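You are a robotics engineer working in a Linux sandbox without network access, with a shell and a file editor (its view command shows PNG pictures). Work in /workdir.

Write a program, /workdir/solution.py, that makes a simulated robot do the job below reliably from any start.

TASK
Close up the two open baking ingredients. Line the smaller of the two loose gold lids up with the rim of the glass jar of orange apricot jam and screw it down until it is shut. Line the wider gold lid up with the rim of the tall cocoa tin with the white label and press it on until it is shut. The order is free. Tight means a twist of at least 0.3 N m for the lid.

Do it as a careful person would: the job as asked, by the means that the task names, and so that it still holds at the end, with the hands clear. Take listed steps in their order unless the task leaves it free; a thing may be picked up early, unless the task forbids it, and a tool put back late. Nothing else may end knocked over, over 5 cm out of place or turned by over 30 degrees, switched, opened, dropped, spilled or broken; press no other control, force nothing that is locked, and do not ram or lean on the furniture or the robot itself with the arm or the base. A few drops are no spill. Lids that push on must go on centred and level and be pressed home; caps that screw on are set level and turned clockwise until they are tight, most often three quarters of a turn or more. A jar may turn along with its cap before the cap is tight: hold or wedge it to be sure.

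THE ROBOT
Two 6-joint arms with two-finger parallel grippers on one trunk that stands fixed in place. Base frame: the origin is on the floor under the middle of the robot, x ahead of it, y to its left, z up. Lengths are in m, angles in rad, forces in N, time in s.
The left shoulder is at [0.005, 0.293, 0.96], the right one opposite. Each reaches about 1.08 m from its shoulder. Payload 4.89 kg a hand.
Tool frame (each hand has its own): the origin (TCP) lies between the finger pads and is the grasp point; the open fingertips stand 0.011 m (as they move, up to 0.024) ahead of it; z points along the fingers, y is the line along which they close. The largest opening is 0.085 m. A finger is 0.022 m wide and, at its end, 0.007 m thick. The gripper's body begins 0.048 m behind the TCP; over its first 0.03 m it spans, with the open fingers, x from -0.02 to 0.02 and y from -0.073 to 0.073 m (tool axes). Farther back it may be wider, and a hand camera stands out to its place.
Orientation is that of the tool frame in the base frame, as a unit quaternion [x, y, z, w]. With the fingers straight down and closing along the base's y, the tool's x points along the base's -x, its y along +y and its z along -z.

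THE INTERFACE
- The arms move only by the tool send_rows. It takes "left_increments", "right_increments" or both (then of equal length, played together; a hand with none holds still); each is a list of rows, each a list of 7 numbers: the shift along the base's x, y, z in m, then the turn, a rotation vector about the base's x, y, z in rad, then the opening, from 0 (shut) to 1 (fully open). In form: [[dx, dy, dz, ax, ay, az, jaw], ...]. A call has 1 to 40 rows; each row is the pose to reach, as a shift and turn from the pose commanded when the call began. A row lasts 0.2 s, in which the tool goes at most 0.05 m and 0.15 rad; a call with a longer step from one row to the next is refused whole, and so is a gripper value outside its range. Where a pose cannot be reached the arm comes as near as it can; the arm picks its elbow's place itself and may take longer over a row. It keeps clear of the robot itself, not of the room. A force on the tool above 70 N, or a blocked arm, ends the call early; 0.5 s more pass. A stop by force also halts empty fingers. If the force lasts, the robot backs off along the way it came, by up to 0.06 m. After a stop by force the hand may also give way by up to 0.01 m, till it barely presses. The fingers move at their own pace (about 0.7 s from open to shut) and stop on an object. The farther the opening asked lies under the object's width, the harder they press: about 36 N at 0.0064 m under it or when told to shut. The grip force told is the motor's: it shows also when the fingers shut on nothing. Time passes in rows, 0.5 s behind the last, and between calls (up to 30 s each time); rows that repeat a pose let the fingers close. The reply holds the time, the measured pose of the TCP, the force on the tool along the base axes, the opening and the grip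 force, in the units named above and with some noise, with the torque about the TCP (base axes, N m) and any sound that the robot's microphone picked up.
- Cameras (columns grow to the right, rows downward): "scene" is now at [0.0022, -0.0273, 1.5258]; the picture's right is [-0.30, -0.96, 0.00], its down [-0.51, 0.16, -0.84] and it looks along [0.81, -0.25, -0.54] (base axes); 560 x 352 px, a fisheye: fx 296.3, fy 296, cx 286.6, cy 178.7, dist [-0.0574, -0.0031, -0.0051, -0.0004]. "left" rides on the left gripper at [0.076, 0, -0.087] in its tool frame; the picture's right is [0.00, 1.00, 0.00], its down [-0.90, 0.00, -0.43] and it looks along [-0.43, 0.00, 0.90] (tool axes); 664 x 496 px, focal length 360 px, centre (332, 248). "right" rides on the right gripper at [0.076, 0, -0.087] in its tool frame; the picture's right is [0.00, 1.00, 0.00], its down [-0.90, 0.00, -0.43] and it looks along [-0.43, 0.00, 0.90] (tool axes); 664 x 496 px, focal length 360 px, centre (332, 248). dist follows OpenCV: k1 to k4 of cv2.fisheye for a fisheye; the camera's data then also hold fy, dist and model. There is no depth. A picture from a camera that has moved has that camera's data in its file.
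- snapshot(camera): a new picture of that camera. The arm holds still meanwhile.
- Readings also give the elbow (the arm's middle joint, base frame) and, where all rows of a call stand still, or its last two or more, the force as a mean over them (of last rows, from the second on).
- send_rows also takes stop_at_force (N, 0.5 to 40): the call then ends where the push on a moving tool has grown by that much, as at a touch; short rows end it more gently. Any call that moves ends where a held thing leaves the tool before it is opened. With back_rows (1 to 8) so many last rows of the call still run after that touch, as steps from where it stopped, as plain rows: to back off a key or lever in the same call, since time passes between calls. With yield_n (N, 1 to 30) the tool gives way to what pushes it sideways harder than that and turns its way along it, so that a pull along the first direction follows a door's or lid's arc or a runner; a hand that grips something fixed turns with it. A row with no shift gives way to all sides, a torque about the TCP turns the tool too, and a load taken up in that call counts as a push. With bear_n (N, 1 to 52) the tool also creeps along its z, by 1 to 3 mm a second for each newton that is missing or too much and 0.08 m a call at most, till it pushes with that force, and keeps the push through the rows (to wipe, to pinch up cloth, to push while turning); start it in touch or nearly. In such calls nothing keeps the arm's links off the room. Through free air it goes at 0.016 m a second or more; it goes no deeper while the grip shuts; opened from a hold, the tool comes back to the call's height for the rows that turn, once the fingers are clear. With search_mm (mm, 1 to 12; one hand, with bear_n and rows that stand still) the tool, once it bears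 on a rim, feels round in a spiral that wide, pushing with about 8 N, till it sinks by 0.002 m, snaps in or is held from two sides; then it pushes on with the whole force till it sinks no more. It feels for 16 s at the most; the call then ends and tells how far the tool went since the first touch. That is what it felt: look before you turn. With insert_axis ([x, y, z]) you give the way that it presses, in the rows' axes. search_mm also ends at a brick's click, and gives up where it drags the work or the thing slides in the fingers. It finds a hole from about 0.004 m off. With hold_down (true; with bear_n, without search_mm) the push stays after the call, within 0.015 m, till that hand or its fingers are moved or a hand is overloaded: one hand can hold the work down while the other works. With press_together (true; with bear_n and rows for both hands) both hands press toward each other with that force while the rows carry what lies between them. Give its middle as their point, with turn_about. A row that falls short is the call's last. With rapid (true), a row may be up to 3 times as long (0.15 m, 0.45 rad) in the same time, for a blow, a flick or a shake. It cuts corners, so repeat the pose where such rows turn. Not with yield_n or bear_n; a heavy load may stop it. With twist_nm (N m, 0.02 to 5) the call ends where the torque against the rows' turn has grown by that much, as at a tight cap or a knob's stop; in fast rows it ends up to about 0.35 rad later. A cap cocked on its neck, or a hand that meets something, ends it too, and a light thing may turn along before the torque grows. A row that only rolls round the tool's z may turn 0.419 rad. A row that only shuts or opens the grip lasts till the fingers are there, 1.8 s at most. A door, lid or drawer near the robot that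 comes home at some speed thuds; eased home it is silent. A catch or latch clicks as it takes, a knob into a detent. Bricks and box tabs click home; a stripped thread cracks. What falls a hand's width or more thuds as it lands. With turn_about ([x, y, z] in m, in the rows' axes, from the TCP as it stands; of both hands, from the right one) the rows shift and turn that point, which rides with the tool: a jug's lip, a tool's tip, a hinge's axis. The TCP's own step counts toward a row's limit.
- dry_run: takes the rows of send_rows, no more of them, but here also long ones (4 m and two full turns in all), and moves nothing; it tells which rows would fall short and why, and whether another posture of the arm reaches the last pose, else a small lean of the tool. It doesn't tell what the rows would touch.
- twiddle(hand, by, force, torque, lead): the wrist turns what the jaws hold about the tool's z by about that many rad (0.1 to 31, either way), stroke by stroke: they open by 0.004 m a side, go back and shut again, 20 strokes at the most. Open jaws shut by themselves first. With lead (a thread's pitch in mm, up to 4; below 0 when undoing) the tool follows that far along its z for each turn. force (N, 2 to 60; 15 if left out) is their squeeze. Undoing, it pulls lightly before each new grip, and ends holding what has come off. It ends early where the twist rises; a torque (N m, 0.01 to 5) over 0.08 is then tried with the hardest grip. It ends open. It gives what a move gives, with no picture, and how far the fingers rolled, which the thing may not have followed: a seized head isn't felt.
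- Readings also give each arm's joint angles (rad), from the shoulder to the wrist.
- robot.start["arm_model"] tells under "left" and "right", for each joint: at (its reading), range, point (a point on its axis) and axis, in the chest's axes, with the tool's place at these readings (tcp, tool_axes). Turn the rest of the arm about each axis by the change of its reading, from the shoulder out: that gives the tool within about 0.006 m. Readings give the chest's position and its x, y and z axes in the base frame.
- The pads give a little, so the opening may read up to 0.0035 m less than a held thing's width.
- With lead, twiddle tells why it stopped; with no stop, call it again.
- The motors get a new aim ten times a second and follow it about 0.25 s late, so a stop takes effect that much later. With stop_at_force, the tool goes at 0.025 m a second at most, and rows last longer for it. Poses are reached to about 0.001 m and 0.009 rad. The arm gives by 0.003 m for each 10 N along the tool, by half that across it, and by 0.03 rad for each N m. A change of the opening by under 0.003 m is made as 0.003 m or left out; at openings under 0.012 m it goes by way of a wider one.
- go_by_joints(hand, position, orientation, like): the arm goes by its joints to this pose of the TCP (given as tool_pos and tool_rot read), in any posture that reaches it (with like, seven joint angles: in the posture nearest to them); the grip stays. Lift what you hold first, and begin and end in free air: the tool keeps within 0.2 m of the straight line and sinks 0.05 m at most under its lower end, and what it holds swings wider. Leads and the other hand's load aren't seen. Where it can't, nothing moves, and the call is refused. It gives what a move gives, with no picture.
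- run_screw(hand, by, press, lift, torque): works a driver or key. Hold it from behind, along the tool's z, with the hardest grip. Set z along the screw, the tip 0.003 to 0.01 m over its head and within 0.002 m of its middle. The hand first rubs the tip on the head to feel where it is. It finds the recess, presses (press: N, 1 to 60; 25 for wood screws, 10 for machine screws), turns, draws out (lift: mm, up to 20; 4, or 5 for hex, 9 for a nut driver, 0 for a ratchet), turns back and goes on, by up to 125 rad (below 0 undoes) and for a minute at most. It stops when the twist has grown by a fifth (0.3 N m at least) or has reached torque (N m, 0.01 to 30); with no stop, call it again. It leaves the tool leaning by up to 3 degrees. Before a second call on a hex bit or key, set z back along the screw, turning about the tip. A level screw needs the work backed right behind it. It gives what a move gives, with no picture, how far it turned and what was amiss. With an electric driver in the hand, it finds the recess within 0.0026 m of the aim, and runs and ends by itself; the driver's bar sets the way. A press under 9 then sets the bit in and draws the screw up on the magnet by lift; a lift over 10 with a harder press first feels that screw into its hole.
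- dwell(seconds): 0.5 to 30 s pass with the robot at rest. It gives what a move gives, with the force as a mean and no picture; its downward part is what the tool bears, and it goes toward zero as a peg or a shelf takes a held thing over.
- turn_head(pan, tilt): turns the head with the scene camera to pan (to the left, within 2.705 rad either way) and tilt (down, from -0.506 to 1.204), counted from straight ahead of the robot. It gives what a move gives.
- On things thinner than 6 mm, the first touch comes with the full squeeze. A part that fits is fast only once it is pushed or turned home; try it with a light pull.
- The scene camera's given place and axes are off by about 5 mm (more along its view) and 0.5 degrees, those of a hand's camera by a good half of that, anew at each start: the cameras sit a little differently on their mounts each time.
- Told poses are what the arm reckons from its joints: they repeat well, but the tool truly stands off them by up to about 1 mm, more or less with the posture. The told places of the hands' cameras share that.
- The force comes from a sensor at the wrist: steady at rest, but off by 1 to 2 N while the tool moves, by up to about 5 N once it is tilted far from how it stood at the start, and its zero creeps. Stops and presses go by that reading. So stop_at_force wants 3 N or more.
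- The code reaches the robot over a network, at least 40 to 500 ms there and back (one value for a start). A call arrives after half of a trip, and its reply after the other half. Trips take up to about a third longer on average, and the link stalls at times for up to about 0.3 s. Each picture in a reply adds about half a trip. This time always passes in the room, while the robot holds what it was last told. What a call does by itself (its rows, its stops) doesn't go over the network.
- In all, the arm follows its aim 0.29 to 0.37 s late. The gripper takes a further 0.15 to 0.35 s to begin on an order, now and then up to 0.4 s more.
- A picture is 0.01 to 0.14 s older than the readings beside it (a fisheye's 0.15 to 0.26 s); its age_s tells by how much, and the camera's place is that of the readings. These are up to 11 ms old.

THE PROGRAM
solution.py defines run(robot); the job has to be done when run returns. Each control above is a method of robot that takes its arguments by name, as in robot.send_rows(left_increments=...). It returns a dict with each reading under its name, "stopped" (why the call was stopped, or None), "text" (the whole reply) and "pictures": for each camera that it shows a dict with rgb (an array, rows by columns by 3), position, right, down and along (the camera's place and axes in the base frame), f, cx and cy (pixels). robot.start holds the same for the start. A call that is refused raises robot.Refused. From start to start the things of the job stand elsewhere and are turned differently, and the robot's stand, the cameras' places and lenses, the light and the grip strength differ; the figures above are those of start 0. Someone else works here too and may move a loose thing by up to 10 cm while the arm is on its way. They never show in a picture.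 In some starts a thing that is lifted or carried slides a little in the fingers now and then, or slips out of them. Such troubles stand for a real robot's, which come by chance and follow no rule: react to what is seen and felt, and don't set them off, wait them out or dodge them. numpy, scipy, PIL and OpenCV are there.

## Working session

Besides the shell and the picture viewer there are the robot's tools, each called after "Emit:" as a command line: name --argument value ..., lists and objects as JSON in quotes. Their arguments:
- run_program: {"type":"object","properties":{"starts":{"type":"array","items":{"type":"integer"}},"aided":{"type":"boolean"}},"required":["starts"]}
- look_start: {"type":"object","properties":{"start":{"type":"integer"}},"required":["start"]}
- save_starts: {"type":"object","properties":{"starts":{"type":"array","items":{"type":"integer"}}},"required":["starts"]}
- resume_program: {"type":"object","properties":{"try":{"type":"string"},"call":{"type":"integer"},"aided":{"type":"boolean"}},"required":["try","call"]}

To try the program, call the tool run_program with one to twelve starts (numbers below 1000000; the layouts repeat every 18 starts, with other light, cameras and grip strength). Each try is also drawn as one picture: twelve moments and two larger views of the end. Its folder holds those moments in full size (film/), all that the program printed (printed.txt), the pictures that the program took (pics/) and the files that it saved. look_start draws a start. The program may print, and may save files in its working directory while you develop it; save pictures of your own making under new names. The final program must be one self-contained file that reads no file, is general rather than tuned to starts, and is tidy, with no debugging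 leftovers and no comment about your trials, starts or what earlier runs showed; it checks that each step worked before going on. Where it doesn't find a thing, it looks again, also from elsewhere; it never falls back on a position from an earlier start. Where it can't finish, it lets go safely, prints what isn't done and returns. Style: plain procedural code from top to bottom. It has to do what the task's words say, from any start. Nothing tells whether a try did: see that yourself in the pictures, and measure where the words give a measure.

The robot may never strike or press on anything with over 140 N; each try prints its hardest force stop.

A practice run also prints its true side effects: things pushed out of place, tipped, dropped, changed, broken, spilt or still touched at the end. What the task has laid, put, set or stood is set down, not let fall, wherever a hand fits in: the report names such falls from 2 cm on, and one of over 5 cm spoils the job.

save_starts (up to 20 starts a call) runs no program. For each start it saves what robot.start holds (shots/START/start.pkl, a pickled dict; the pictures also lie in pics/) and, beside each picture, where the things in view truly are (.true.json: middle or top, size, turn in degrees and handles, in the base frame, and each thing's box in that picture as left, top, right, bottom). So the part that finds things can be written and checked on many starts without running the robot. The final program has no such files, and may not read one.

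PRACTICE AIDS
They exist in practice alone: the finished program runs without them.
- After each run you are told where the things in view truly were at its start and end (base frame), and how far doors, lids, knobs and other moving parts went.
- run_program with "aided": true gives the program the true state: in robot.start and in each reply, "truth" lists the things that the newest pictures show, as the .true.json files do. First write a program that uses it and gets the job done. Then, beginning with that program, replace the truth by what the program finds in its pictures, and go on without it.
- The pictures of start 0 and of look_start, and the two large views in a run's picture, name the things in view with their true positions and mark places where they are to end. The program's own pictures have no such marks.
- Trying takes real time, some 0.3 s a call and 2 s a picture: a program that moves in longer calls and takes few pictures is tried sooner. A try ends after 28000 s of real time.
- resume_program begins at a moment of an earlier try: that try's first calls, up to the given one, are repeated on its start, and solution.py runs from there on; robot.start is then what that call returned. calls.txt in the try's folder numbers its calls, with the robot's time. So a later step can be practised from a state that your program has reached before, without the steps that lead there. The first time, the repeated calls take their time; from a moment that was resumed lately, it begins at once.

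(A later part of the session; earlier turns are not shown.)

```bash
cd /workdir && wc -l src/*.py && cat src/a_head.py src/b_move.py
```

```text
   38 src/a_head.py
  178 src/b_move.py
   90 src/c_cam.py
   91 src/d_find.py
   98 src/e_fit.py
  201 src/f_carry.py
  180 src/g_close.py
  876 total
"""Press the wide lid onto the cocoa tin, then screw the small lid onto the jam jar."""
import itertools
from types import SimpleNamespace

import cv2
import numpy as np
from scipy.optimize import least_squares
from scipy.spatial.transform import Rotation

UP = np.array([0.0, 0.0, 1.0])
COUNTER = 0.9       # height of the worktop
TRAVEL = 1.08       # TCP height at which a hand and its lid clear all that stands on the worktop
RADIUS = {"tin": 0.042, "jar": 0.036, "wide": 0.043, "small": 0.031}
HEIGHT = {"tin": 0.126, "jar": 0.103, "wide": 0.018, "small": 0.014}
SEAT = {"wide": 0.005, "small": 0.007}          # a lid's top above the rim when it is loosely on
SHUT = {"wide": 0.003, "small": 0.004}          # and when it is shut
SEAT_SLACK = {"wide": 0.005, "small": 0.004}
VESSEL = {"wide": "tin", "small": "jar"}
TITLE = {"tin": "the cocoa tin", "jar": "the jam jar", "wide": "the wide lid", "small": "the small lid"}

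SIDE = {"left": 1, "right": -1}
OTHER = {"left": "right", "right": "left"}
SHOULDER = {hand: np.array([0.06, 0.42 * side, 0.96]) for hand, side in SIDE.items()}
PARK = {hand: np.array([0.42, 0.40 * side, 1.2]) for hand, side in SIDE.items()}
SPARE_REACH = 0.012
WRIST_RANGE = 2.7
CAMERA = np.array([0.076, 0.0, -0.087])
HULL = np.array(
    [(x, y, z) for x in (-0.011, 0.011) for y in (-0.052, 0.052) for z in (0.012, -0.012)]
    + [(x, y, z) for x in (-0.02, 0, 0.02) for y in (-0.075, -0.04, 0.04, 0.075) for z in (-0.025, -0.05, -0.08)]
    + [(0.042 * np.cos(a), 0.042 * np.sin(a), z) for a in np.arange(12) * np.pi / 6 for z in (-0.07, -0.12, -0.17)]
    + [(x, y, z) for x in (-0.058, 0.06, 0.08, 0.108) for y in (-0.02, 0, 0.02) for z in (-0.07, -0.11)])


class Setback(Exception):
    """A step did not work out; the things have to be looked at anew."""


# ---------------------------------------------------------------- arm geometry

def heading(angle):
    return np.array([np.cos(angle), np.sin(angle), 0.0])


def at_height(point, z):
    return np.array([point[0], point[1], z])


def attitude(yaw, tilt=0.0):
    """Fingers down with the camera behind them as seen along yaw, then swung forward by tilt."""
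    return Rotation.from_euler("ZY", [yaw, np.pi - tilt])


def arm_posture(hand, pos, rot):
    """Spare reach, heading of the arm's plane, and points along the wrist and forearm."""
    fingers = rot.apply(UP)
    wrist = pos - 0.242 * fingers - SHOULDER[hand]
    plane = np.arctan2(wrist[1], wrist[0]) + SIDE[hand] * np.arcsin(0.134 / max(np.hypot(*wrist[:2]), 0.14))
    ahead, across = heading(plane), heading(plane + np.pi / 2)
    link = np.cross(fingers, across)
    link /= np.linalg.norm(link)
    bend = wrist - 0.1 * link
    span = np.hypot(bend @ ahead, bend[2])
    rise = np.arctan2(bend[2], bend @ ahead) + np.arccos(min(1.0, (0.425**2 + span**2 - 0.392**2) / (0.85 * span)))
    corners = [wrist + 0.08 * fingers, wrist + 0.02 * link, bend - 0.02 * link,
               bend + SIDE[hand] * 0.145 * across, 0.425 * (np.cos(rise) * ahead + np.sin(rise) * UP)]
    points = np.concatenate([np.linspace(a, b, 10) for a, b in zip(corners, corners[1:])])
    return 0.817 - span, plane, points + SHOULDER[hand]


def bearing(hand, pos):
    """The yaw that leaves the wrist in the middle of its range with the fingers down at pos."""
    return arm_posture(hand, pos, attitude(0.0))[1]


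def reachable(hand, pos, yaw, tilt):
    spare, plane, _ = arm_posture(hand, pos, attitude(yaw, tilt))
    return spare >= SPARE_REACH and abs(yaw - plane) <= WRIST_RANGE


def clearance(job, hand, pos, rot, ignore):
    """Smallest gap from the hand and forearm to the known things, leaving out those named in ignore."""
    arm = arm_posture(hand, pos, rot)[2]
    points = np.concatenate([pos + rot.apply(HULL), arm])
    girth = np.r_[np.zeros(len(HULL)), np.full(len(arm), 0.05)]
    gap = 1.0
    for name, place in job.places.items():
        if name not in ignore:
            beside = np.hypot(*(points - place)[:, :2].T) - RADIUS[name]
            above = points[:, 2] - (COUNTER + HEIGHT[name] + 0.008)
            gap = min(gap, (np.maximum(beside, above) - girth).min())
    return gap


# ---------------------------------------------------------------- moving

def reading(job, hand, name):
    return np.array(job.reply[f"{hand}_{name}"])


def tool_pose(job, hand):
    return reading(job, hand, "tool_pos"), Rotation.from_quat(reading(job, hand, "tool_rot"))


def tool_height(job, hand):
    return reading(job, hand, "tool_pos")[2]


def tool_angles(job, hand):
    """The yaw and tilt that the hand aims at, with the yaw counted within the wrist's range."""
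    pos, rot = job.aim[hand]
    _, closing, fingers = rot.as_matrix().T
    plane = arm_posture(hand, pos, rot)[1]
    yaw = plane + (np.arctan2(-closing[0], closing[1]) - plane + np.pi) % (2 * np.pi) - np.pi
    return yaw, np.arctan2(fingers @ heading(yaw), -fingers[2])


def rows_for(job, hand, poses):
    pos, rot = job.aim[hand]
    return {f"{hand}_increments": [[*(p - pos).tolist(), *(r * rot.inv()).as_rotvec().tolist(), job.jaw[hand]]
                                   for p, r in poses]}


def update_aim(job, hand, pos, rot):
    """Keep track of the commanded pose: the arm scatters about it, and leaves it only when it is stopped."""
    true_pos, true_rot = tool_pose(job, hand)
    miss = true_pos - pos
    job.aim[hand] = (pos + miss * np.where(np.abs(miss) > 0.0012, 1.0, 0.25),
                     true_rot if (true_rot * rot.inv()).magnitude() > 0.012 else rot)


def follow(job, hand, poses, **options):
    """Send the hand through poses and let it settle; gives why it was stopped, or None."""
    poses, stopped = poses + poses[-1:], None
    while poses and not stopped:
        turns = [(rot * job.aim[hand][1].inv()).magnitude() for _, rot in poses[:40]]
        count = next((k for k, turn in enumerate(turns) if turn > 2.9), len(turns))
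        job.reply = job.robot.send_rows(**rows_for(job, hand, poses[:count]), **options)
        update_aim(job, hand, *poses[count - 1])
        poses, stopped = poses[count:], job.reply["stopped"]
    if stopped and job.held[hand] and "left the tool" in stopped:
        raise Setback(f"{TITLE[job.held[hand]]} slipped out of the fingers")
    return stopped


def go(job, hand, pos, yaw=None, tilt=None, step=0.035, swing=0.12, **options):
    """Move the TCP straight to pos, drawing in on the way where the reach would run out."""
    start = np.r_[job.aim[hand][0], tool_angles(job, hand)]
    end = np.r_[pos, start[3] if yaw is None else yaw, start[4] if tilt is None else tilt]
    count = int(max(np.linalg.norm((end - start)[:3]) / step, np.abs(end - start)[3:].sum() / swing)) + 1
    poses = []
    for point in np.linspace(start, end, count + 1)[1:]:
        rot = attitude(*point[3:])
        spare, plane, _ = arm_posture(hand, point[:3], rot)
        poses.append((point[:3] - 1.2 * max(0.0, SPARE_REACH / 2 - spare) * heading(plane), rot))
    return follow(job, hand, poses, **options)


def go_level(job, hand, z, **options):
    """Move straight up or down to height z."""
    return go(job, hand, at_height(job.aim[hand][0], z), **options)


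def settle_at(job, hand, pos, yaw=None, tilt=None, **options):
    """Move through free air and make sure of arriving."""
    for _ in range(3):
        stopped = go(job, hand, pos, yaw, tilt, **options)
        if stopped and "left the tool" not in stopped:
            raise Setback(f"the {hand} hand was stopped: {stopped}")
        if np.abs(tool_pose(job, hand)[0] - pos).max() < 0.0012:
            return
    raise Setback(f"the {hand} hand falls short of its aim")


def rise(job, hand):
    for _ in range(2):
        if tool_height(job, hand) < TRAVEL - 0.008:
            go_level(job, hand, TRAVEL, step=0.02)


def travel(job, hand, pos, yaw, tilt):
    """Go to a pose at or above travel height, rising first."""
    rise(job, hand)
    settle_at(job, hand, pos, yaw, tilt)


def park(job, hand):
    if np.linalg.norm(tool_pose(job, hand)[0] - PARK[hand]) > 0.02:
        travel(job, hand, PARK[hand], 0.0, 0.0)


def set_jaw(job, hand, opening):
    """Open or shut the fingers; gives the width that they come to."""
    job.jaw[hand] = opening
    follow(job, hand, [job.aim[hand]] * 2)
    return float(reading(job, hand, "grip_width"))


def feel_down(job, hand, z, step=0.002, force=4):
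    """Sink toward height z; tells whether something was touched on the way."""
    return bool(go_level(job, hand, z, step=step, stop_at_force=force))


def bear_down(job, hand, force, rows):
    """Push straight down with force for a while and ease off; gives the TCP's height and the moment under load."""
    follow(job, hand, [job.aim[hand]] * rows, bear_n=force, insert_axis=[0, 0, -1])
    loaded = tool_height(job, hand), reading(job, hand, "moment")
    ease_off(job, hand)
    return loaded


def ease_off(job, hand):
    """Take back the push that the arm's give has stored."""
    go_level(job, hand, tool_height(job, hand) + 0.00058 * max(0.0, reading(job, hand, "wrist_force")[2]))
```

```bash
cd /workdir && cat src/c_cam.py src/d_find.py
```

```text
# ---------------------------------------------------------------- pictures

FREE_ROWS = 300     # the fingers stay below this row of a hand camera's picture


def make_view(picture, mount):
    """A picture with its camera's place and projection, corrected by mount (turn, shift)."""
    axes = np.array([picture["right"], picture["down"], picture["along"]], float).T
    lens = np.array([[picture["f"], 0, picture["cx"]], [0, picture["f"], picture["cy"]], [0, 0, 1]])
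    return SimpleNamespace(rgb=picture["rgb"], eye=np.array(picture["position"]) + axes @ mount[3:],
                           matrix=lens @ (axes @ Rotation.from_rotvec(mount[:3]).as_matrix()).T)


def take_picture(job, hand):
    return job.robot.snapshot(camera=hand)["pictures"][hand]


def take_view(job, hand):
    return make_view(take_picture(job, hand), job.mount[hand])


def project(view, points):
    rays = (points - view.eye) @ view.matrix.T
    return rays[..., :2] / rays[..., 2:]


def onto_counter(view, pixels):
    rays = np.c_[pixels, np.ones(len(pixels))] @ np.linalg.inv(view.matrix).T
    return view.eye + rays * (COUNTER - view.eye[2]) / rays[:, 2:]


def plan_view(view, image, corner, cell, size):
    """The image as a map of the level plane through corner; columns run along x, rows along y."""
    homography = view.matrix @ np.c_[[cell, 0, 0], [0, cell, 0], corner - view.eye]
    return cv2.warpPerspective(image, homography, size, flags=cv2.INTER_LINEAR | cv2.WARP_INVERSE_MAP)


def free_area(view):
    mask = np.zeros(view.rgb.shape[:2], np.float32)
    mask[4:FREE_ROWS, 4:-4] = 1
    return mask


def match_counter(first, second, reach):
    """Pixels of two views that show the same specks of the worktop."""
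    size, half = 600, 12
    cell = (first.eye[2] - COUNTER) / 400
    middle = np.mean([onto_counter(view, [[332, 150]])[0] for view in (first, second)], axis=0)
    corner = middle - np.array([1, 1, 0]) * cell * size / 2
    maps, shared = [], np.ones((size, size), np.float32)
    for view in (first, second):
        grey = plan_view(view, view.rgb.mean(axis=2, dtype=np.float32), corner, cell, (size, size))
        maps.append(cv2.GaussianBlur(grey, (0, 0), 1) - cv2.GaussianBlur(grey, (0, 0), 5))
        shared *= plan_view(view, free_area(view), corner, cell, (size, size))
    shared = cv2.erode(shared, np.ones((2 * half + 1, 2 * half + 1)))
    wide, pairs = half + reach, []
    for y, x in itertools.product(range(wide, size - wide, 2 * half), repeat=2):
        if shared[y, x] < 0.99:
            continue
        fit = cv2.matchTemplate(maps[1][y - wide:y + wide + 1, x - wide:x + wide + 1],
                                maps[0][y - half:y + half + 1, x - half:x + half + 1], cv2.TM_CCOEFF_NORMED)
        j, i = np.unravel_index(fit.argmax(), fit.shape)
        if fit[j, i] < 0.7 or min(i, j) == 0 or max(i, j) == 2 * reach:
            continue
        before, after = np.array([fit[j, i - 1], fit[j - 1, i]]), np.array([fit[j, i + 1], fit[j + 1, i]])
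        sharpness = 2 * fit[j, i] - before - after
        if sharpness.min() > 0.05:
            shift = np.array([i, j]) - reach + (after - before) / (2 * sharpness)
            pairs.append([[x, y, 0], [x + shift[0], y + shift[1], 0]])
    points = corner + cell * np.reshape(pairs, (-1, 2, 3))
    return project(first, points[:, 0]), project(second, points[:, 1])


def mismatch(mount, pictures, matches, spread):
    views = [make_view(picture, mount) for picture in pictures]
    gaps = [(onto_counter(views[i], a) - onto_counter(views[j], b))[:, :2] for (i, j), (a, b) in matches.items()]
    return np.r_[np.concatenate(gaps).ravel() / 0.0005, mount / spread]


def calibrate(pictures):
    """How the camera really sits on its mount: the turn and shift that make its views of the worktop agree."""
    mount, spread = np.zeros(6), np.repeat([0.005, 0.003], 3)
    for reach, loss in ((18, "soft_l1"), (5, "cauchy")):
        views = [make_view(picture, mount) for picture in pictures]
        matches = {(i, j): match_counter(views[i], views[j], reach)
                   for i, j in itertools.combinations(range(len(views)), 2)}
        mount = least_squares(mismatch, mount, loss=loss, x_scale=spread, args=(pictures, matches, spread)).x
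    return mount


# ---------------------------------------------------------------- finding the things

MAP_CORNER, MAP_CELL, MAP_SIZE = np.array([0.40, -0.66]), 0.0015, (440, 800)
CIRCLE = {"tin": 0.0385, "jar": 0.0355, "wide": 0.040, "small": 0.0297}
JAM_LEVEL = 0.068
STATIONS = [{"left": [(0.68, 0.20), (0.68, 0.02)], "right": [(0.68, -0.34), (0.68, -0.16)]},
            {"left": [(0.58, 0.10), (0.78, 0.20), (0.68, 0.38)], "right": [(0.58, -0.08), (0.78, -0.24), (0.68, -0.50)]}]


def yellowness(rgb):
    rgb = rgb.astype(np.float32)
    return (rgb[..., 1] - rgb[..., 2]) / (rgb.max(axis=-1) + 20)


def circle_map(view, name, height):
    """For each place on the map, how well the view shows the thing's circle at that height, from 0 to 1."""
    radius, corner = CIRCLE[name], at_height(MAP_CORNER, COUNTER + height)
    colour = yellowness(view.rgb)
    image = np.sqrt(view.rgb.mean(axis=2, dtype=np.float32) / 255) if name == "tin" else np.clip(colour, 0, 0.4)
    image, free, warm = (plan_view(view, layer, corner, MAP_CELL, MAP_SIZE)
                         for layer in (image, free_area(view), np.float32(colour > 0.18)))
    slope = cv2.Sobel(image, -1, 1, 0, scale=1 / 8) + 1j * cv2.Sobel(image, -1, 0, 1, scale=1 / 8)
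    edges = cv2.blur(np.dstack([(slope**2).real, (slope**2).imag, np.abs(slope)**2]), (2, 2), anchor=(0, 0))
    edges = edges[..., :2] / (edges[..., 2:] + 0.02**2) * free[..., None]
    steps = np.arange(-32, 33) * MAP_CELL
    offset = steps + 1j * steps[:, None] + (1 + 1j) * MAP_CELL / 2
    ring = np.exp(-0.5 * ((np.abs(offset) - radius) / 0.001)**2)
    ring, disc = ring / ring.sum(), np.abs(offset) < 0.8 * radius
    turn = ring * np.exp(2j * np.angle(offset))
    roundness = cv2.filter2D(edges[..., 0], -1, turn.real) + cv2.filter2D(edges[..., 1], -1, turn.imag)
    fill = cv2.filter2D(warm, -1, disc / disc.sum())
    return np.maximum(roundness, 0) * (1 - fill if name == "tin" else np.minimum(1, 2 * fill))


def find(views, name, heights, least, taken):
    """Where, at one of these heights, the views best agree on the thing's circle; None if they do not."""
    places = MAP_CORNER + MAP_CELL * np.dstack(np.meshgrid(*map(np.arange, MAP_SIZE)))
    found = None
    for height in heights:
        score = np.sort([circle_map(view, name, height) for view in views], axis=0)[-3:].mean(axis=0)
        for place in taken:
            score[np.linalg.norm(places - place[:2], axis=2) < 0.045] = 0
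        best = np.unravel_index(score.argmax(), score.shape)
        print(". find", name, height, places[best].round(3), score[best].round(2))
        if score[best] > least:
            least, found = score[best], at_height(places[best], COUNTER + height)
    return found


def identify(job, views):
    """The middle of the top of each thing that the views show."""
    places = {}
    for lid, vessel in VESSEL.items():
        if lid not in job.held.values():
            place = find(views, lid, [HEIGHT[lid]], 0.62, places.values())
            if place is None:
                place = find(views, lid, HEIGHT[vessel] + np.linspace(0.004, HEIGHT[lid], 3), 0.48, places.values())
                if place is not None:
                    places[vessel] = at_height(place, COUNTER + HEIGHT[vessel])
            if place is not None:
                places[lid] = place
    for vessel, height in (("tin", HEIGHT["tin"]), ("jar", JAM_LEVEL)):
        if vessel not in places:
            place = find(views, vessel, [height], 0.35, places.values())
            if place is not None:
                places[vessel] = at_height(place, COUNTER + HEIGHT[vessel])
    return places


def survey(job, wanted):
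    """Look over the worktop with both hands, and from further places if a wanted thing is missing."""
    views = []
    for stations in STATIONS:
        for hand in SIDE:
            park(job, OTHER[hand])
            pictures = []
            for k, station in enumerate(stations[hand]):
                for yaw in (-1.5, 0.0, 1.5)[::(-1)**k]:
                    travel(job, hand, at_height(station, 1.2), yaw, 0.0)
                    pictures.append(take_picture(job, hand))
            if hand not in job.mount:
                job.mount[hand] = calibrate(pictures)
            views += [make_view(picture, job.mount[hand]) for picture in pictures]
        job.places = identify(job, views)
        job.spots += [job.places[lid] for lid in VESSEL if lid in job.places and job.places[lid][2] < COUNTER + 0.02]
        missing = [name for name in wanted if name not in job.places and name not in job.held.values()]
        if not missing:
            return
    raise Setback("cannot find " + " or ".join(TITLE[name] for name in missing))
```

```bash
cd /workdir && cat src/e_fit.py src/f_carry.py
```

```text
# ---------------------------------------------------------------- measuring closely

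SPOKES = np.array([heading(a) for a in np.arange(90) * np.pi / 45])
LEVEL = Rotation.identity()
MOUTH = {"tin": np.arange(0.0370, 0.0400, 0.0003), "jar": np.arange(0.0235, 0.0300, 0.0003)}
MOUTH_CLEAR = {"tin": 0.25, "jar": 0.06}
LID_SHAPE = {"wide": (0.0400, 0.0410, 0.0165, 0.0338),      # top radius, skirt radius and depth, groove radius
             "small": (0.0295, 0.0303, 0.0137, 0.0241)}


def sample(view, image, points):
    pixels = project(view, points).astype(np.float32).reshape(len(points), -1, 2)
    values = cv2.remap(image, pixels, None, cv2.INTER_LINEAR, borderMode=cv2.BORDER_REPLICATE)
    return values.reshape(points.shape[:-1] + image.shape[2:])


def climb(score, spans):
    """The offset, within about spans, at which score(offsets, blur) peaks, searched on ever finer grids."""
    best, step, counts = np.zeros(3), 0.0008, np.round(np.array(spans) / 0.0008)
    for blur in (0.0007, 0.0005, 0.0004, 0.0004):
        trials = best + step * np.array(list(itertools.product(*(np.arange(-n, n + 1) for n in counts))))
        scores = np.concatenate([score(part, blur) for part in np.array_split(trials, len(trials) // 500 + 1)])
        best, step, counts = trials[scores.argmax()], step / 2, 2 * np.sign(counts)
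    return best, scores.max()


def fit_mouth(view, name, guess):
    """Middle of the tin's or jar's mouth seen from above, where its rings are concentric, or None."""
    image = np.sqrt(view.rgb.astype(np.float32) / 255)

    def score(offsets, blur):
        inner, outer = (sample(view, image, guess + offsets[:, None, None] + (MOUTH[name][:, None, None] + gap) * SPOKES)
                        for gap in (-blur, blur))
        return (np.tanh((outer - inner) / 0.08).mean(axis=2)**2).mean(axis=(1, 2))

    offset, quality = climb(score, (0.01, 0.01, 0))
    print(". mouth", name, np.round(offset * 1e3, 1), round(quality, 2))
    return guess + offset if quality > MOUTH_CLEAR[name] else None


def lid_images(view):
    """Where the picture is gold or glaring, and its colours in two gradations."""
    shade = view.rgb.astype(np.float32) / 255
    return np.clip(np.maximum(yellowness(view.rgb) / 0.3, (shade[..., 1] - 0.9) / 0.08), 0, 1), shade, np.sqrt(shade)


def line_contrast(view, shade, points, across):
    before, line, after = (sample(view, shade, points + side * across) for side in (-1, 0, 1))
    return (np.maximum(0, ((line - before) * (line - after)).sum(axis=2)) + 1e-4)**0.25


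def lid_evidence(view, name, images, tops, frame, blur):
    """For each trial place of a lid's top, with its axes along frame: how the gold ends at its outline,
    how sharp that outline is, and the contrast of its groove and of its near edge."""
    top_radius, skirt_radius, skirt_depth, groove_radius = LID_SHAPE[name]
    gold, shade, tone = images
    tops, spokes = tops[:, None], frame.apply(SPOKES)
    near = ((view.eye - tops) * spokes).sum(axis=2) > skirt_radius
    outline = tops + np.where(near[..., None], skirt_radius * spokes - skirt_depth * frame.apply(UP), top_radius * spokes)
    ending, edge = (sample(view, image, outline - gap * spokes) - sample(view, image, outline + gap * spokes)
                    for image, gap in ((gold, blur + 0.001), (tone, blur)))
    return np.mean([ending / np.sqrt(np.abs(ending) + 0.02), np.tanh(np.linalg.norm(edge, axis=2) / 0.15),
                    line_contrast(view, shade, tops + groove_radius * spokes, 0.0017 * spokes),
                    line_contrast(view, shade, tops + (top_radius - 0.0006) * spokes, 0.002 * spokes) * near], axis=2).T


def fit_lid(view, name, guess, frame, spans, axes=LEVEL):
    """The middle of the lid's top, sought within spans of guess along axes, how well it fits and how gold it is."""
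    images = lid_images(view)

    def evidence(offsets, blur):
        return lid_evidence(view, name, images, guess + axes.apply(offsets), frame, blur)

    offset, quality = climb(lambda offsets, blur: evidence(offsets, blur) @ [0.4, 1, 0.7, 1], spans)
    print(". lid", name, np.round(offset * 1e3, 1), round(quality, 2), evidence(offset[None], 0.0005)[0].round(2))
    return guess + axes.apply(offset), quality, evidence(offset[None], 0.0005)[0, 0]


def fit_lying_lid(view, name, guess):
    """Middle of the top of a lid that lies level near guess, or None."""
    top, _, gold = fit_lid(view, name, guess, LEVEL, (0.012, 0.012, 0))
    return top if gold > 0.35 else None


def track_held_lid(job, hand, view):
    """Tell whether the held lid has slid in the fingers, and if so note where it sits now."""
    pos, rot = tool_pose(job, hand)
    offset, tilt = job.grip[hand]
    known = (view, job.held[hand], pos + rot.apply(offset), rot * attitude(0.0, tilt).inv())
    _, stayed, _ = fit_lid(*known, (0.001, 0.001, 0), rot)
    top, moved, _ = fit_lid(*known, (0.014, 0.001, 0.022), rot)
    seen = rot.inv().apply(top - pos)
    slid = moved > stayed + 0.12 and np.linalg.norm(seen - offset) > 0.0025
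    if slid:
        job.grip[hand] = seen, tilt
    return slid


# ---------------------------------------------------------------- carrying a lid

GRIP_DEPTH = {"wide": 0.0040, "small": -0.0055}     # of the TCP below the lid's top
OPENING = {"wide": 1.0, "small": 0.9}
GRIP_WIDTH = {"wide": (0.078, 0.087), "small": (0.055, 0.064)}
TILTS = (0.0, -0.09, -0.18, -0.27, -0.36, -0.45)


def nearest_hands(point):
    return sorted(SIDE, key=lambda hand: np.linalg.norm(point - SHOULDER[hand]))


def choose_yaw(job, hand, pos, tilt, ignore, wish):
    """A yaw for coming straight down to pos, clear of the other things and facing away from the light."""
    best, best_merit = None, -np.inf
    for yaw in bearing(hand, pos) + np.linspace(-WRIST_RANGE, WRIST_RANGE, 55):
        if all(reachable(hand, at_height(pos, z), yaw, tilt) for z in (pos[2], TRAVEL)):
            gap = clearance(job, hand, pos, attitude(yaw, tilt), ignore)
            merit = min(gap, 0.035) - 0.005 * max(np.cos(yaw), -0.5) - 0.0005 * abs(yaw - wish)
            if gap > 0.004 and merit > best_merit:
                best, best_merit = yaw, merit
    return best


def look_down_on(job, hand, point, wish):
    """A view from straight above point, or as nearly as the arm allows, with a yaw near wish."""
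    yaws = sorted(bearing(hand, point) + np.linspace(-WRIST_RANGE, WRIST_RANGE, 37), key=lambda yaw: abs(yaw - wish))
    for tilt, yaw in itertools.product((-0.07, -0.25, -0.45, -0.65), yaws):
        pos = point - attitude(yaw, tilt).apply(CAMERA + [-0.014, 0, 0.2])
        pos[2] = max(pos[2], TRAVEL)
        if reachable(hand, pos, yaw, tilt):
            park(job, OTHER[hand])
            travel(job, hand, pos, yaw, tilt)
            return take_view(job, hand)
    raise Setback(f"the {hand} hand cannot get above its work")


def measure(job, view, name):
    """Put the thing's place right by this view; tells whether it was already nearly so."""
    guess = job.places[name]
    place = (fit_lying_lid if name in VESSEL else fit_mouth)(view, name, guess)
    if place is None:
        raise Setback(f"{TITLE[name]} is no longer where it was")
    job.places[name] = place
    return np.linalg.norm(place - guess) < 0.003


def locate(job, hand, name, wish):
    """The middle of the thing's top, measured from straight above."""
    for _ in range(3):
        if measure(job, look_down_on(job, hand, job.places[name], wish), name):
            return job.places[name]
    raise Setback(f"{TITLE[name]} does not keep its place")


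def grip_point(lid, top):
    return top - GRIP_DEPTH[lid] * UP


def at_work(lid, top):
    """The things that the hand is meant to come close to when the lid's top is at top."""
    return (lid, VESSEL[lid]) if top[2] > COUNTER + HEIGHT[VESSEL[lid]] else (lid,)


def choose_carry(job, lid, start, goal):
    """Hand, tilt and yaw for taking the lid at start so that it can be set down at goal, or None."""
    for tilt, hand in itertools.product(TILTS, nearest_hands(goal)):
        yaws = [choose_yaw(job, hand, grip_point(lid, top), tilt, at_work(lid, top), 0.0) for top in (start, goal)]
        if None not in yaws:
            return hand, yaws[0], tilt
    return None


def pick_up(job, lid, hand, yaw, tilt):
    top = locate(job, hand, lid, yaw)
    job.jaw[hand] = OPENING[lid]
    travel(job, hand, at_height(top, TRAVEL), yaw, tilt)
    settle_at(job, hand, top + 0.019 * UP, yaw, tilt, stop_at_force=6)
    if not measure(job, take_view(job, hand), lid):
        raise Setback(f"{TITLE[lid]} has been moved")
    top = job.places[lid]
    settle_at(job, hand, top + 0.016 * UP, yaw, tilt)
    feel_down(job, hand, grip_point(lid, top)[2], step=0.001, force=8)
    if tool_height(job, hand) > top[2] + 0.0085 - 0.008 * tilt:
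        raise Setback(f"the fingers do not get down around {TITLE[lid]}")
    if not GRIP_WIDTH[lid][0] < set_jaw(job, hand, 0.0) < GRIP_WIDTH[lid][1]:
        raise Setback(f"the fingers missed {TITLE[lid]}")
    pos, rot = tool_pose(job, hand)
    top = fit_lid(take_view(job, hand), lid, top, LEVEL, (0.002, 0.002, 0))[0]
    job.held[hand], job.grip[hand] = lid, (rot.inv().apply(top - pos), tilt)
    print(". !grip", (job.grip[hand][0] * 1e3).round(1), round(tilt, 2))
    del job.places[lid]
    rise(job, hand)


def carry_pose(job, hand, top):
    """Position, yaw and tilt of the hand that put the held lid level with its top at top; yaw is None if none serves."""
    lid, (offset, tilt) = job.held[hand], job.grip[hand]
    yaw = choose_yaw(job, hand, top + offset[2] * UP, tilt, at_work(lid, top), tool_angles(job, hand)[0])
    return (None if yaw is None else top - attitude(yaw, tilt).apply(offset)), yaw, tilt


def let_go(job, hand, top):
    lid, job.held[hand] = job.held[hand], None
    job.places[lid] = top
    set_jaw(job, hand, OPENING[lid])
    go_level(job, hand, tool_height(job, hand) + 0.03, step=0.003)
    rise(job, hand)


def free_spots(job, lid):
    """Places for the lid's top where a lid has lain before and nothing else stands now."""
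    return [at_height(spot, COUNTER + HEIGHT[lid]) for spot in job.spots
            if all(np.linalg.norm((spot - place)[:2]) > RADIUS[lid] + RADIUS[name] + 0.01
                   for name, place in job.places.items() if name != lid)]


def lay_down(job, hand, spots):
    """Set the held lid down on the worktop at the first of these spots that serves."""
    for spot in spots:
        pos, yaw, tilt = carry_pose(job, hand, spot)
        if yaw is not None:
            park(job, OTHER[hand])
            travel(job, hand, at_height(pos, TRAVEL), yaw, tilt)
            if not feel_down(job, hand, pos[2] + 0.03, step=0.02):
                feel_down(job, hand, pos[2] - 0.02)
                return let_go(job, hand, spot)
    raise Setback(f"there is no room to lay {TITLE[job.held[hand]]} down")


def fetch(job, lid, seat):
    """Get the lid into a hand that can take it to seat, by way of a spot between the arms if need be."""
    plan = choose_carry(job, lid, job.places[lid], seat)
    if plan is None:
        for spot in free_spots(job, lid):
            relay = choose_carry(job, lid, job.places[lid], spot)
            if relay and choose_carry(job, lid, spot, seat):
                pick_up(job, lid, *relay)
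                lay_down(job, relay[0], [spot])
                plan = choose_carry(job, lid, spot, seat)
                break
        else:
            raise Setback(f"no hand can take {TITLE[lid]} to {TITLE[VESSEL[lid]]}")
    print(". plan", plan)
    pick_up(job, lid, *plan)


def next_aim(catches):
    """The sideways shift that most likely lets the lid in, given where it caught on the rim and on which side."""
    shifts = 0.00025 * np.array(list(itertools.product(range(-16, 17), range(-16, 17), [0])))
    odds = (1 + (shifts**2).sum(axis=1) / 0.0015**2)**-2.5
    for shift, side in catches:
        apart = np.linalg.norm(shifts - shift, axis=1)
        odds *= np.clip((apart - 0.0005) / 0.0005, 0.02, 1) * np.exp(1.2 * (shifts - shift) @ side / (apart + 1e-4))
    return shifts[((np.linalg.norm(shifts - shifts[:, None], axis=2) < 0.0008) @ odds).argmax()]


def seat_lid(job, hand, seat):
    """Lower the held lid until its top is at seat, lifting it and aiming anew where it catches on the rim."""
    lid, catches = job.held[hand], []
    for _ in range(14):
        home, yaw, tilt = carry_pose(job, hand, seat)
        sideways, _, depth = job.grip[hand][0]
        if yaw is None or abs(sideways) > 0.008 or depth < -GRIP_DEPTH[lid] - 0.008:
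            lay_down(job, hand, free_spots(job, lid))
            raise Setback(f"{TITLE[lid]} needs a new grip")
        hover = home + next_aim(catches) + (HEIGHT[lid] + 0.002) * UP
        if np.linalg.norm((hover - job.aim[hand][0])[:2]) > 0.008:
            travel(job, hand, at_height(hover, TRAVEL), yaw, tilt)
        settle_at(job, hand, hover, yaw, tilt, stop_at_force=6)
        unloaded = reading(job, hand, "moment")
        touched = feel_down(job, hand, home[2] - 0.008)
        height, moment = bear_down(job, hand, 7, rows=4) if touched else (None, None)
        if track_held_lid(job, hand, take_view(job, hand)):
            catches = []
        elif not touched:
            raise Setback(f"{TITLE[lid]} does not meet the rim")
        elif height < home[2] + SEAT_SLACK[lid]:
            print(". !seated", len(catches), round((height - home[2]) * 1e3, 1), (attitude(yaw, 0).inv().apply(tool_pose(job, hand)[0] - home)[:2] * 1e3).round(1))
            return
        else:
            side = np.cross(UP, moment - unloaded)
            catches.append((at_height(tool_pose(job, hand)[0] - home, 0), side / (np.linalg.norm(side) + 0.02)))
            print(". caught", round((height - home[2]) * 1e3, 1), (catches[-1][0] * 1e3).round(1), (side / 7 * 1e3).round(0))
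        go_level(job, hand, hover[2], step=0.005)
    raise Setback(f"{TITLE[lid]} does not go onto the rim")


def put_on(job, lid):
    """Fetch the lid and set it on its vessel; gives the hand, which still holds it, and the place of the lid's top."""
    vessel = VESSEL[lid]
    if lid not in job.held.values():
        fetch(job, lid, job.places[vessel] + SEAT[lid] * UP)
    hand = next(hand for hand in SIDE if job.held[hand] == lid)
    yaw = carry_pose(job, hand, job.places[vessel] + SEAT[lid] * UP)[1]
    seat = locate(job, hand, vessel, tool_angles(job, hand)[0] if yaw is None else yaw) + SEAT[lid] * UP
    track_held_lid(job, hand, take_view(job, hand))
    seat_lid(job, hand, seat)
    return hand, seat
```

```bash
cd /workdir && cat src/g_close.py; cat dev/build.sh; cat dev/wrap.py; cat dev/lg.sh
```

```text
# ---------------------------------------------------------------- closing the tin

def lies_on_vessel(job, lid):
    return lid in job.places and job.places[lid][2] > job.places[VESSEL[lid]][2]


def choose_touch(job, top, ignore):
    for tilt, hand in itertools.product(TILTS, nearest_hands(top)):
        yaw = choose_yaw(job, hand, top + 0.024 * UP, tilt, ignore, tool_angles(job, hand)[0])
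        if yaw is not None:
            return hand, yaw, tilt
    raise Setback("no hand reaches the lid")


def press_on(job, lid, force):
    """Press on the middle of the lid with the shut fingertips; gives the height at which they end."""
    hand, yaw, tilt = choose_touch(job, job.places[lid], at_work(lid, job.places[lid]))
    top = locate(job, hand, lid, yaw)
    tip = attitude(yaw, tilt).apply([0.011 * np.sign(tilt), 0, 0.024])
    job.jaw[hand] = 0.0
    travel(job, hand, at_height(top - tip, TRAVEL), yaw, tilt)
    settle_at(job, hand, top - tip + 0.016 * UP, yaw, tilt, stop_at_force=6)
    feel_down(job, hand, top[2] - tip[2] - 0.016)
    level = bear_down(job, hand, force, rows=10)[0] + tip[2]
    print(". !pressed", round(level, 4))
    rise(job, hand)
    set_jaw(job, hand, 1.0)
    return level


def close_tin(job):
    if not lies_on_vessel(job, "wide"):
        hand, seat = put_on(job, "wide")
        bear_down(job, hand, 30, rows=8)
        let_go(job, hand, seat)
    if abs(press_on(job, "wide", 40) - (job.places["tin"][2] + SHUT["wide"])) > 0.003:
        raise Setback("the wide lid is not home")


# ---------------------------------------------------------------- closing the jar

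HOLD_TILT = np.radians(60)
STROKE = 0.8        # the turning hand swings this far to either side of the holding hand
CAP_OPENING = 0.88


def hold_path(jar, yaw):
    """Poses of the left hand on its way to a side grip of the jar: above, before it and around it."""
    grip = at_height(jar, COUNTER + 0.052) - 0.008 * attitude(yaw, HOLD_TILT).apply(UP)
    before = grip - 0.075 * heading(yaw)
    return [at_height(before, TRAVEL + 0.07), before, grip]


def hold_yaws(job, jar):
    """The yaws from which the left hand gets at the jar, the one with the most room first."""
    merits = {}
    for yaw in np.radians(np.arange(-70, 31, 5)):
        path, rot = hold_path(jar, yaw), attitude(yaw, HOLD_TILT)
        if all(arm_posture("left", pos, rot)[0] >= SPARE_REACH for pos in path):
            gap = min(clearance(job, "left", pos, rot, ("jar", "small")) for pos in np.linspace(path[1], path[2], 4))
            if gap > 0.002:
                merits[yaw] = min(gap, 0.04) - 0.01 * abs(yaw + 0.4)
    return sorted(merits, key=merits.get, reverse=True)


def arms_fit(job, cap, yaw):
    """Whether the left hand can come in from yaw and the right one can then turn the cap."""
    left = [(pos, attitude(yaw, HOLD_TILT)) for pos in hold_path(cap, yaw)]
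    right = [(grip_point("small", cap), attitude(yaw + swing)) for swing in (STROKE, 0.0, -STROKE)]
    rows = {**rows_for(job, "left", left + left[-1:] * 3), **rows_for(job, "right", [job.aim["right"]] * 3 + right)}
    text = job.robot.dry_run(**rows)["text"]
    print(". fit", round(np.degrees(yaw)), text[:150])
    return "fall short" not in text


def hold_jar(job, yaw):
    above, before, grip = hold_path(job.places["jar"], yaw)
    job.jaw["left"] = 1.0
    travel(job, "left", above, yaw, HOLD_TILT)
    job.holding = yaw
    settle_at(job, "left", before, yaw, HOLD_TILT, stop_at_force=6)
    settle_at(job, "left", grip, yaw, HOLD_TILT, step=0.004, stop_at_force=5)
    if not 0.064 < set_jaw(job, "left", 0.0) < 0.076:
        raise Setback("the left hand missed the jar")


def release_jar(job):
    """Open both hands and take them away from the jar."""
    set_jaw(job, "right", CAP_OPENING)
    rise(job, "right")
    set_jaw(job, "left", 1.0)
    above, before, _ = hold_path(job.places["jar"], job.holding)
    if tool_height(job, "left") < before[2] + 0.01:
        go(job, "left", before, step=0.008)
    go(job, "left", above)
    job.holding = None
    park(job, "left")


def twist_cap(job, cap, yaw):
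    """Turn the cap clockwise, stroke by stroke, until it resists; gives the angle turned and the twist that it bears."""
    turned, twist = 0.0, 0.0
    for _ in range(6):
        settle_at(job, "right", grip_point("small", cap), yaw + STROKE, 0.0, stop_at_force=8)
        zero = reading(job, "right", "moment")[2]
        if not GRIP_WIDTH["small"][0] < set_jaw(job, "right", 0.0) < GRIP_WIDTH["small"][1]:
            raise Setback("the fingers missed the lid on the jar")
        stopped = go(job, "right", job.aim["right"][0], yaw - STROKE, swing=0.06, bear_n=6, twist_nm=0.45)
        turned += yaw + STROKE - tool_angles(job, "right")[0]
        twist = reading(job, "right", "moment")[2] - zero
        ease_off(job, "right")
        if stopped or twist > 0.3:
            for _ in range(8):
                go(job, "right", job.aim["right"][0], tool_angles(job, "right")[0] - 0.015)
                twist = reading(job, "right", "moment")[2] - zero
                if twist > 0.5:
                    break
            print(". !twist", round(np.degrees(turned)), round(twist, 2))
            if twist > 0.36:
                break
        set_jaw(job, "right", CAP_OPENING)
    return turned, twist


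def close_jar(job):
    if not lies_on_vessel(job, "small"):
        let_go(job, *put_on(job, "small"))
    job.jaw["right"] = CAP_OPENING
    cap = locate(job, "right", "small", 0.0)
    job.places["jar"] = at_height(cap, job.places["jar"][2])
    yaw = next((yaw for yaw in hold_yaws(job, cap) if arms_fit(job, cap, yaw)), None)
    if yaw is None:
        raise Setback("the left hand cannot get at the jar")
    print(". !hold", round(np.degrees(yaw)))
    hold_jar(job, yaw)
    measure(job, take_view(job, "right"), "small")
    cap = at_height(job.places["small"], job.places["jar"][2] + SEAT["small"])
    travel(job, "right", at_height(cap, TRAVEL), yaw + STROKE, 0.0)
    turned, twist = twist_cap(job, cap, yaw)
    release_jar(job)
    if twist <= 0.36:
        raise Setback("the small lid does not get tight")


# ---------------------------------------------------------------- the job

def get_clear(job):
    """After a setback: let go of what is not carried, lift the hands off the work and feel what they hold."""
    if job.holding is not None:
        release_jar(job)
    for hand in SIDE:
        if not job.held[hand] and job.jaw[hand] < 0.5:
            set_jaw(job, hand, 1.0)
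        lid, job.held[hand] = job.held[hand], None
        rise(job, hand)
        if lid and set_jaw(job, hand, 0.0) > GRIP_WIDTH[lid][0]:
            job.held[hand] = lid
        elif lid:
            set_jaw(job, hand, 1.0)
            job.reply = job.robot.dwell(seconds=10)


def run(robot):
    job = SimpleNamespace(robot=robot, reply=robot.start, jaw=dict.fromkeys(SIDE, 1.0), held=dict.fromkeys(SIDE),
                          grip={}, mount={}, places={}, spots=[], holding=None)
    job.aim = {hand: tool_pose(job, hand) for hand in SIDE}
    for lid, close in (("wide", close_tin), ("small", close_jar)):
        for _ in range(4):
            try:
                survey(job, (lid, VESSEL[lid]))
                close(job)
                print(f"{TITLE[VESSEL[lid]]} is shut")
                break
            except Setback as setback:
                print(f"setback: {setback}")
                get_clear(job)
        else:
            print(f"not done: {TITLE[VESSEL[lid]]} is not shut")
    for hand in SIDE:
        park(job, hand)
#!/bin/bash
# build.sh dev|final [extra files]
cd /workdir; m=$1; shift
if [ $m = dev ]; then cat src/*.py "$@" dev/wrap.py > solution.py; else cat src/*.py | grep -v 'print("\. ' > solution.py; fi
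python -c "import ast;ast.parse(open('solution.py').read())"; wc -l solution.py


# ======== development wrapper (not part of the final program) ========
_run = run
TRUTH = {}
def run(robot):
    import sys, pickle, io, contextlib, traceback
    log = []
    out = sys.stdout
    def note(r):
        for t in r.get('truth', []) or []:
            n = t['name']
            if n == 'lid': n = 'wide' if max(t['size']) > 0.075 else 'small'
            n = {'cocoa tin': 'tin', 'apricot jam jar': 'jar'}.get(n, n)
            if n in TRUTH and n in TITLE and 'centre' in t and np.linalg.norm(np.subtract(t['centre'], TRUTH[n]['centre'])) > 0.008 and n not in VESSEL:
                print('TRUTH moved', n, TRUTH[n]['centre'], t['centre'])
            TRUTH[n] = t
    class Proxy:
        Refused = robot.Refused
        start = robot.start
        n = 0
        last = robot.start
        def __getattr__(self, name):
            def call(**kw):
                f = sys._getframe(1); chain = []
                while f and f.f_code.co_name != 'run': chain.append(f.f_code.co_name); f = f.f_back
                tag = '<'.join(c for c in chain if c not in ('follow', 'take_picture', 'take_view') and not c.startswith('<'))
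                r = getattr(robot, name)(**kw); Proxy.n += 1; note(r)
                if name == 'snapshot':
                    h = kw['camera']
                    log.append(dict(tag=tag, n=Proxy.n, hand=h, pic=r['pictures'][h], truth=dict(TRUTH), seen=[t['name'] for t in r.get('truth', [])],
                                    tcp=Proxy.last.get(h + '_tool_pos'), rot=Proxy.last.get(h + '_tool_rot'), width=Proxy.last.get(h + '_grip_width')))
                    print(f'#{Proxy.n} pic{len(log) - 1} {tag[:30]}', *[(n, *TRUTH[n]['centre'], TRUTH[n].get('tilt')) for n in (('wide', 'tin') if 'close_tin' in tag else ('small', 'jar')) if n in TRUTH])
                elif name != 'dry_run':
                    Proxy.last = r
                    h = kw.get('hand') or ('left' if 'left_increments' in kw else 'right')
                    more = [l.split('; the comm')[0][:150] for l in r['text'].split('\n') if not l.startswith(('left_', 'right_', 'chest', 'head', 'time_s', 'left joints', 'right joints'))]
                    opts = ','.join(f'{k}={v}' for k, v in kw.items() if not k.endswith('increments') and k != 'insert_axis')
                    print(f"#{Proxy.n} t{r['time_s']} {tag[:40]} {h[0]} {opts} p{r[h + '_tool_pos']} F{r[h + '_wrist_force']} M{r[h + '_moment']} w{r[h + '_grip_width']}/{r[h + '_finger_force']} {more or ''}")
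                return r
            return call
    note(robot.start)
    buf = io.StringIO()
    with contextlib.redirect_stdout(buf):
        try: _run(Proxy())
        except Exception: traceback.print_exc(file=buf)
    open('log.txt', 'w').write(buf.getvalue())
    pickle.dump(log, open('log.pkl', 'wb'))
    print('; '.join(l.replace('. !', '') for l in buf.getvalue().split('\n') if l and (l[0] not in '#.' or l.startswith('. !')))[:1500])
#!/bin/bash
# lg.sh run from to
grep -v -E "survey|<park" /workdir/runs/$1/log.txt | sed -e 's/, /,/g' -e 's/ M\[[^,]*,[^,]*,/ M[/' -e 's/stop_at_force/sf/' -e 's/go<//' -e 's/np.float64//g' | sed -n "$2,$3p" | cut -c1-${4:-190}
```

```bash
cd /workdir && ls runs | tail -3 && ls runs/$(ls runs | tail -1) && grep -h -E "set_jaw<(pick_up|twist_cap|hold_jar)" runs/019*/log.txt runs/019*/*/log.txt 2>/dev/null | sed -E 's/.*(set_jaw<[a-z_]+).* w([0-9.]+)\/([0-9.]+).*/\1 \2/' | sort | uniq -c | awk '{printf "%s:%s(%s) ", $2,$3,$1}'
```

```text
019_start12
019_start5
019_start8
calls.txt
film
film.png
log.pkl
log.txt
mount.pkl
pics
printed.txt
solution.py
set_jaw<hold_jar:0.0692(1) set_jaw<hold_jar:0.0697(1) set_jaw<hold_jar:0.0713(2) set_jaw<pick_up:0.0599(1) set_jaw<pick_up:0.0603(1) set_jaw<pick_up:0.0605(2) set_jaw<pick_up:0.0608(2) set_jaw<pick_up:0.0612(1) set_jaw<pick_up:0.0835(1) set_jaw<pick_up:0.084(2) set_jaw<pick_up:0.0841(1) set_jaw<pick_up:0.0847(1) set_jaw<pick_up:0.0849(1) set_jaw<twist_cap:0.0605(3) set_jaw<twist_cap:0.0608(5) set_jaw<twist_cap:0.0612(3) set_jaw<twist_cap:0.0613(1) set_jaw<twist_cap:0.0747(2) set_jaw<twist_cap:0.0748(1) set_jaw<twist_cap:0.0749(2) set_jaw<twist_cap:0.0752(2) set_jaw<twist_cap:0.0753(1) 
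```

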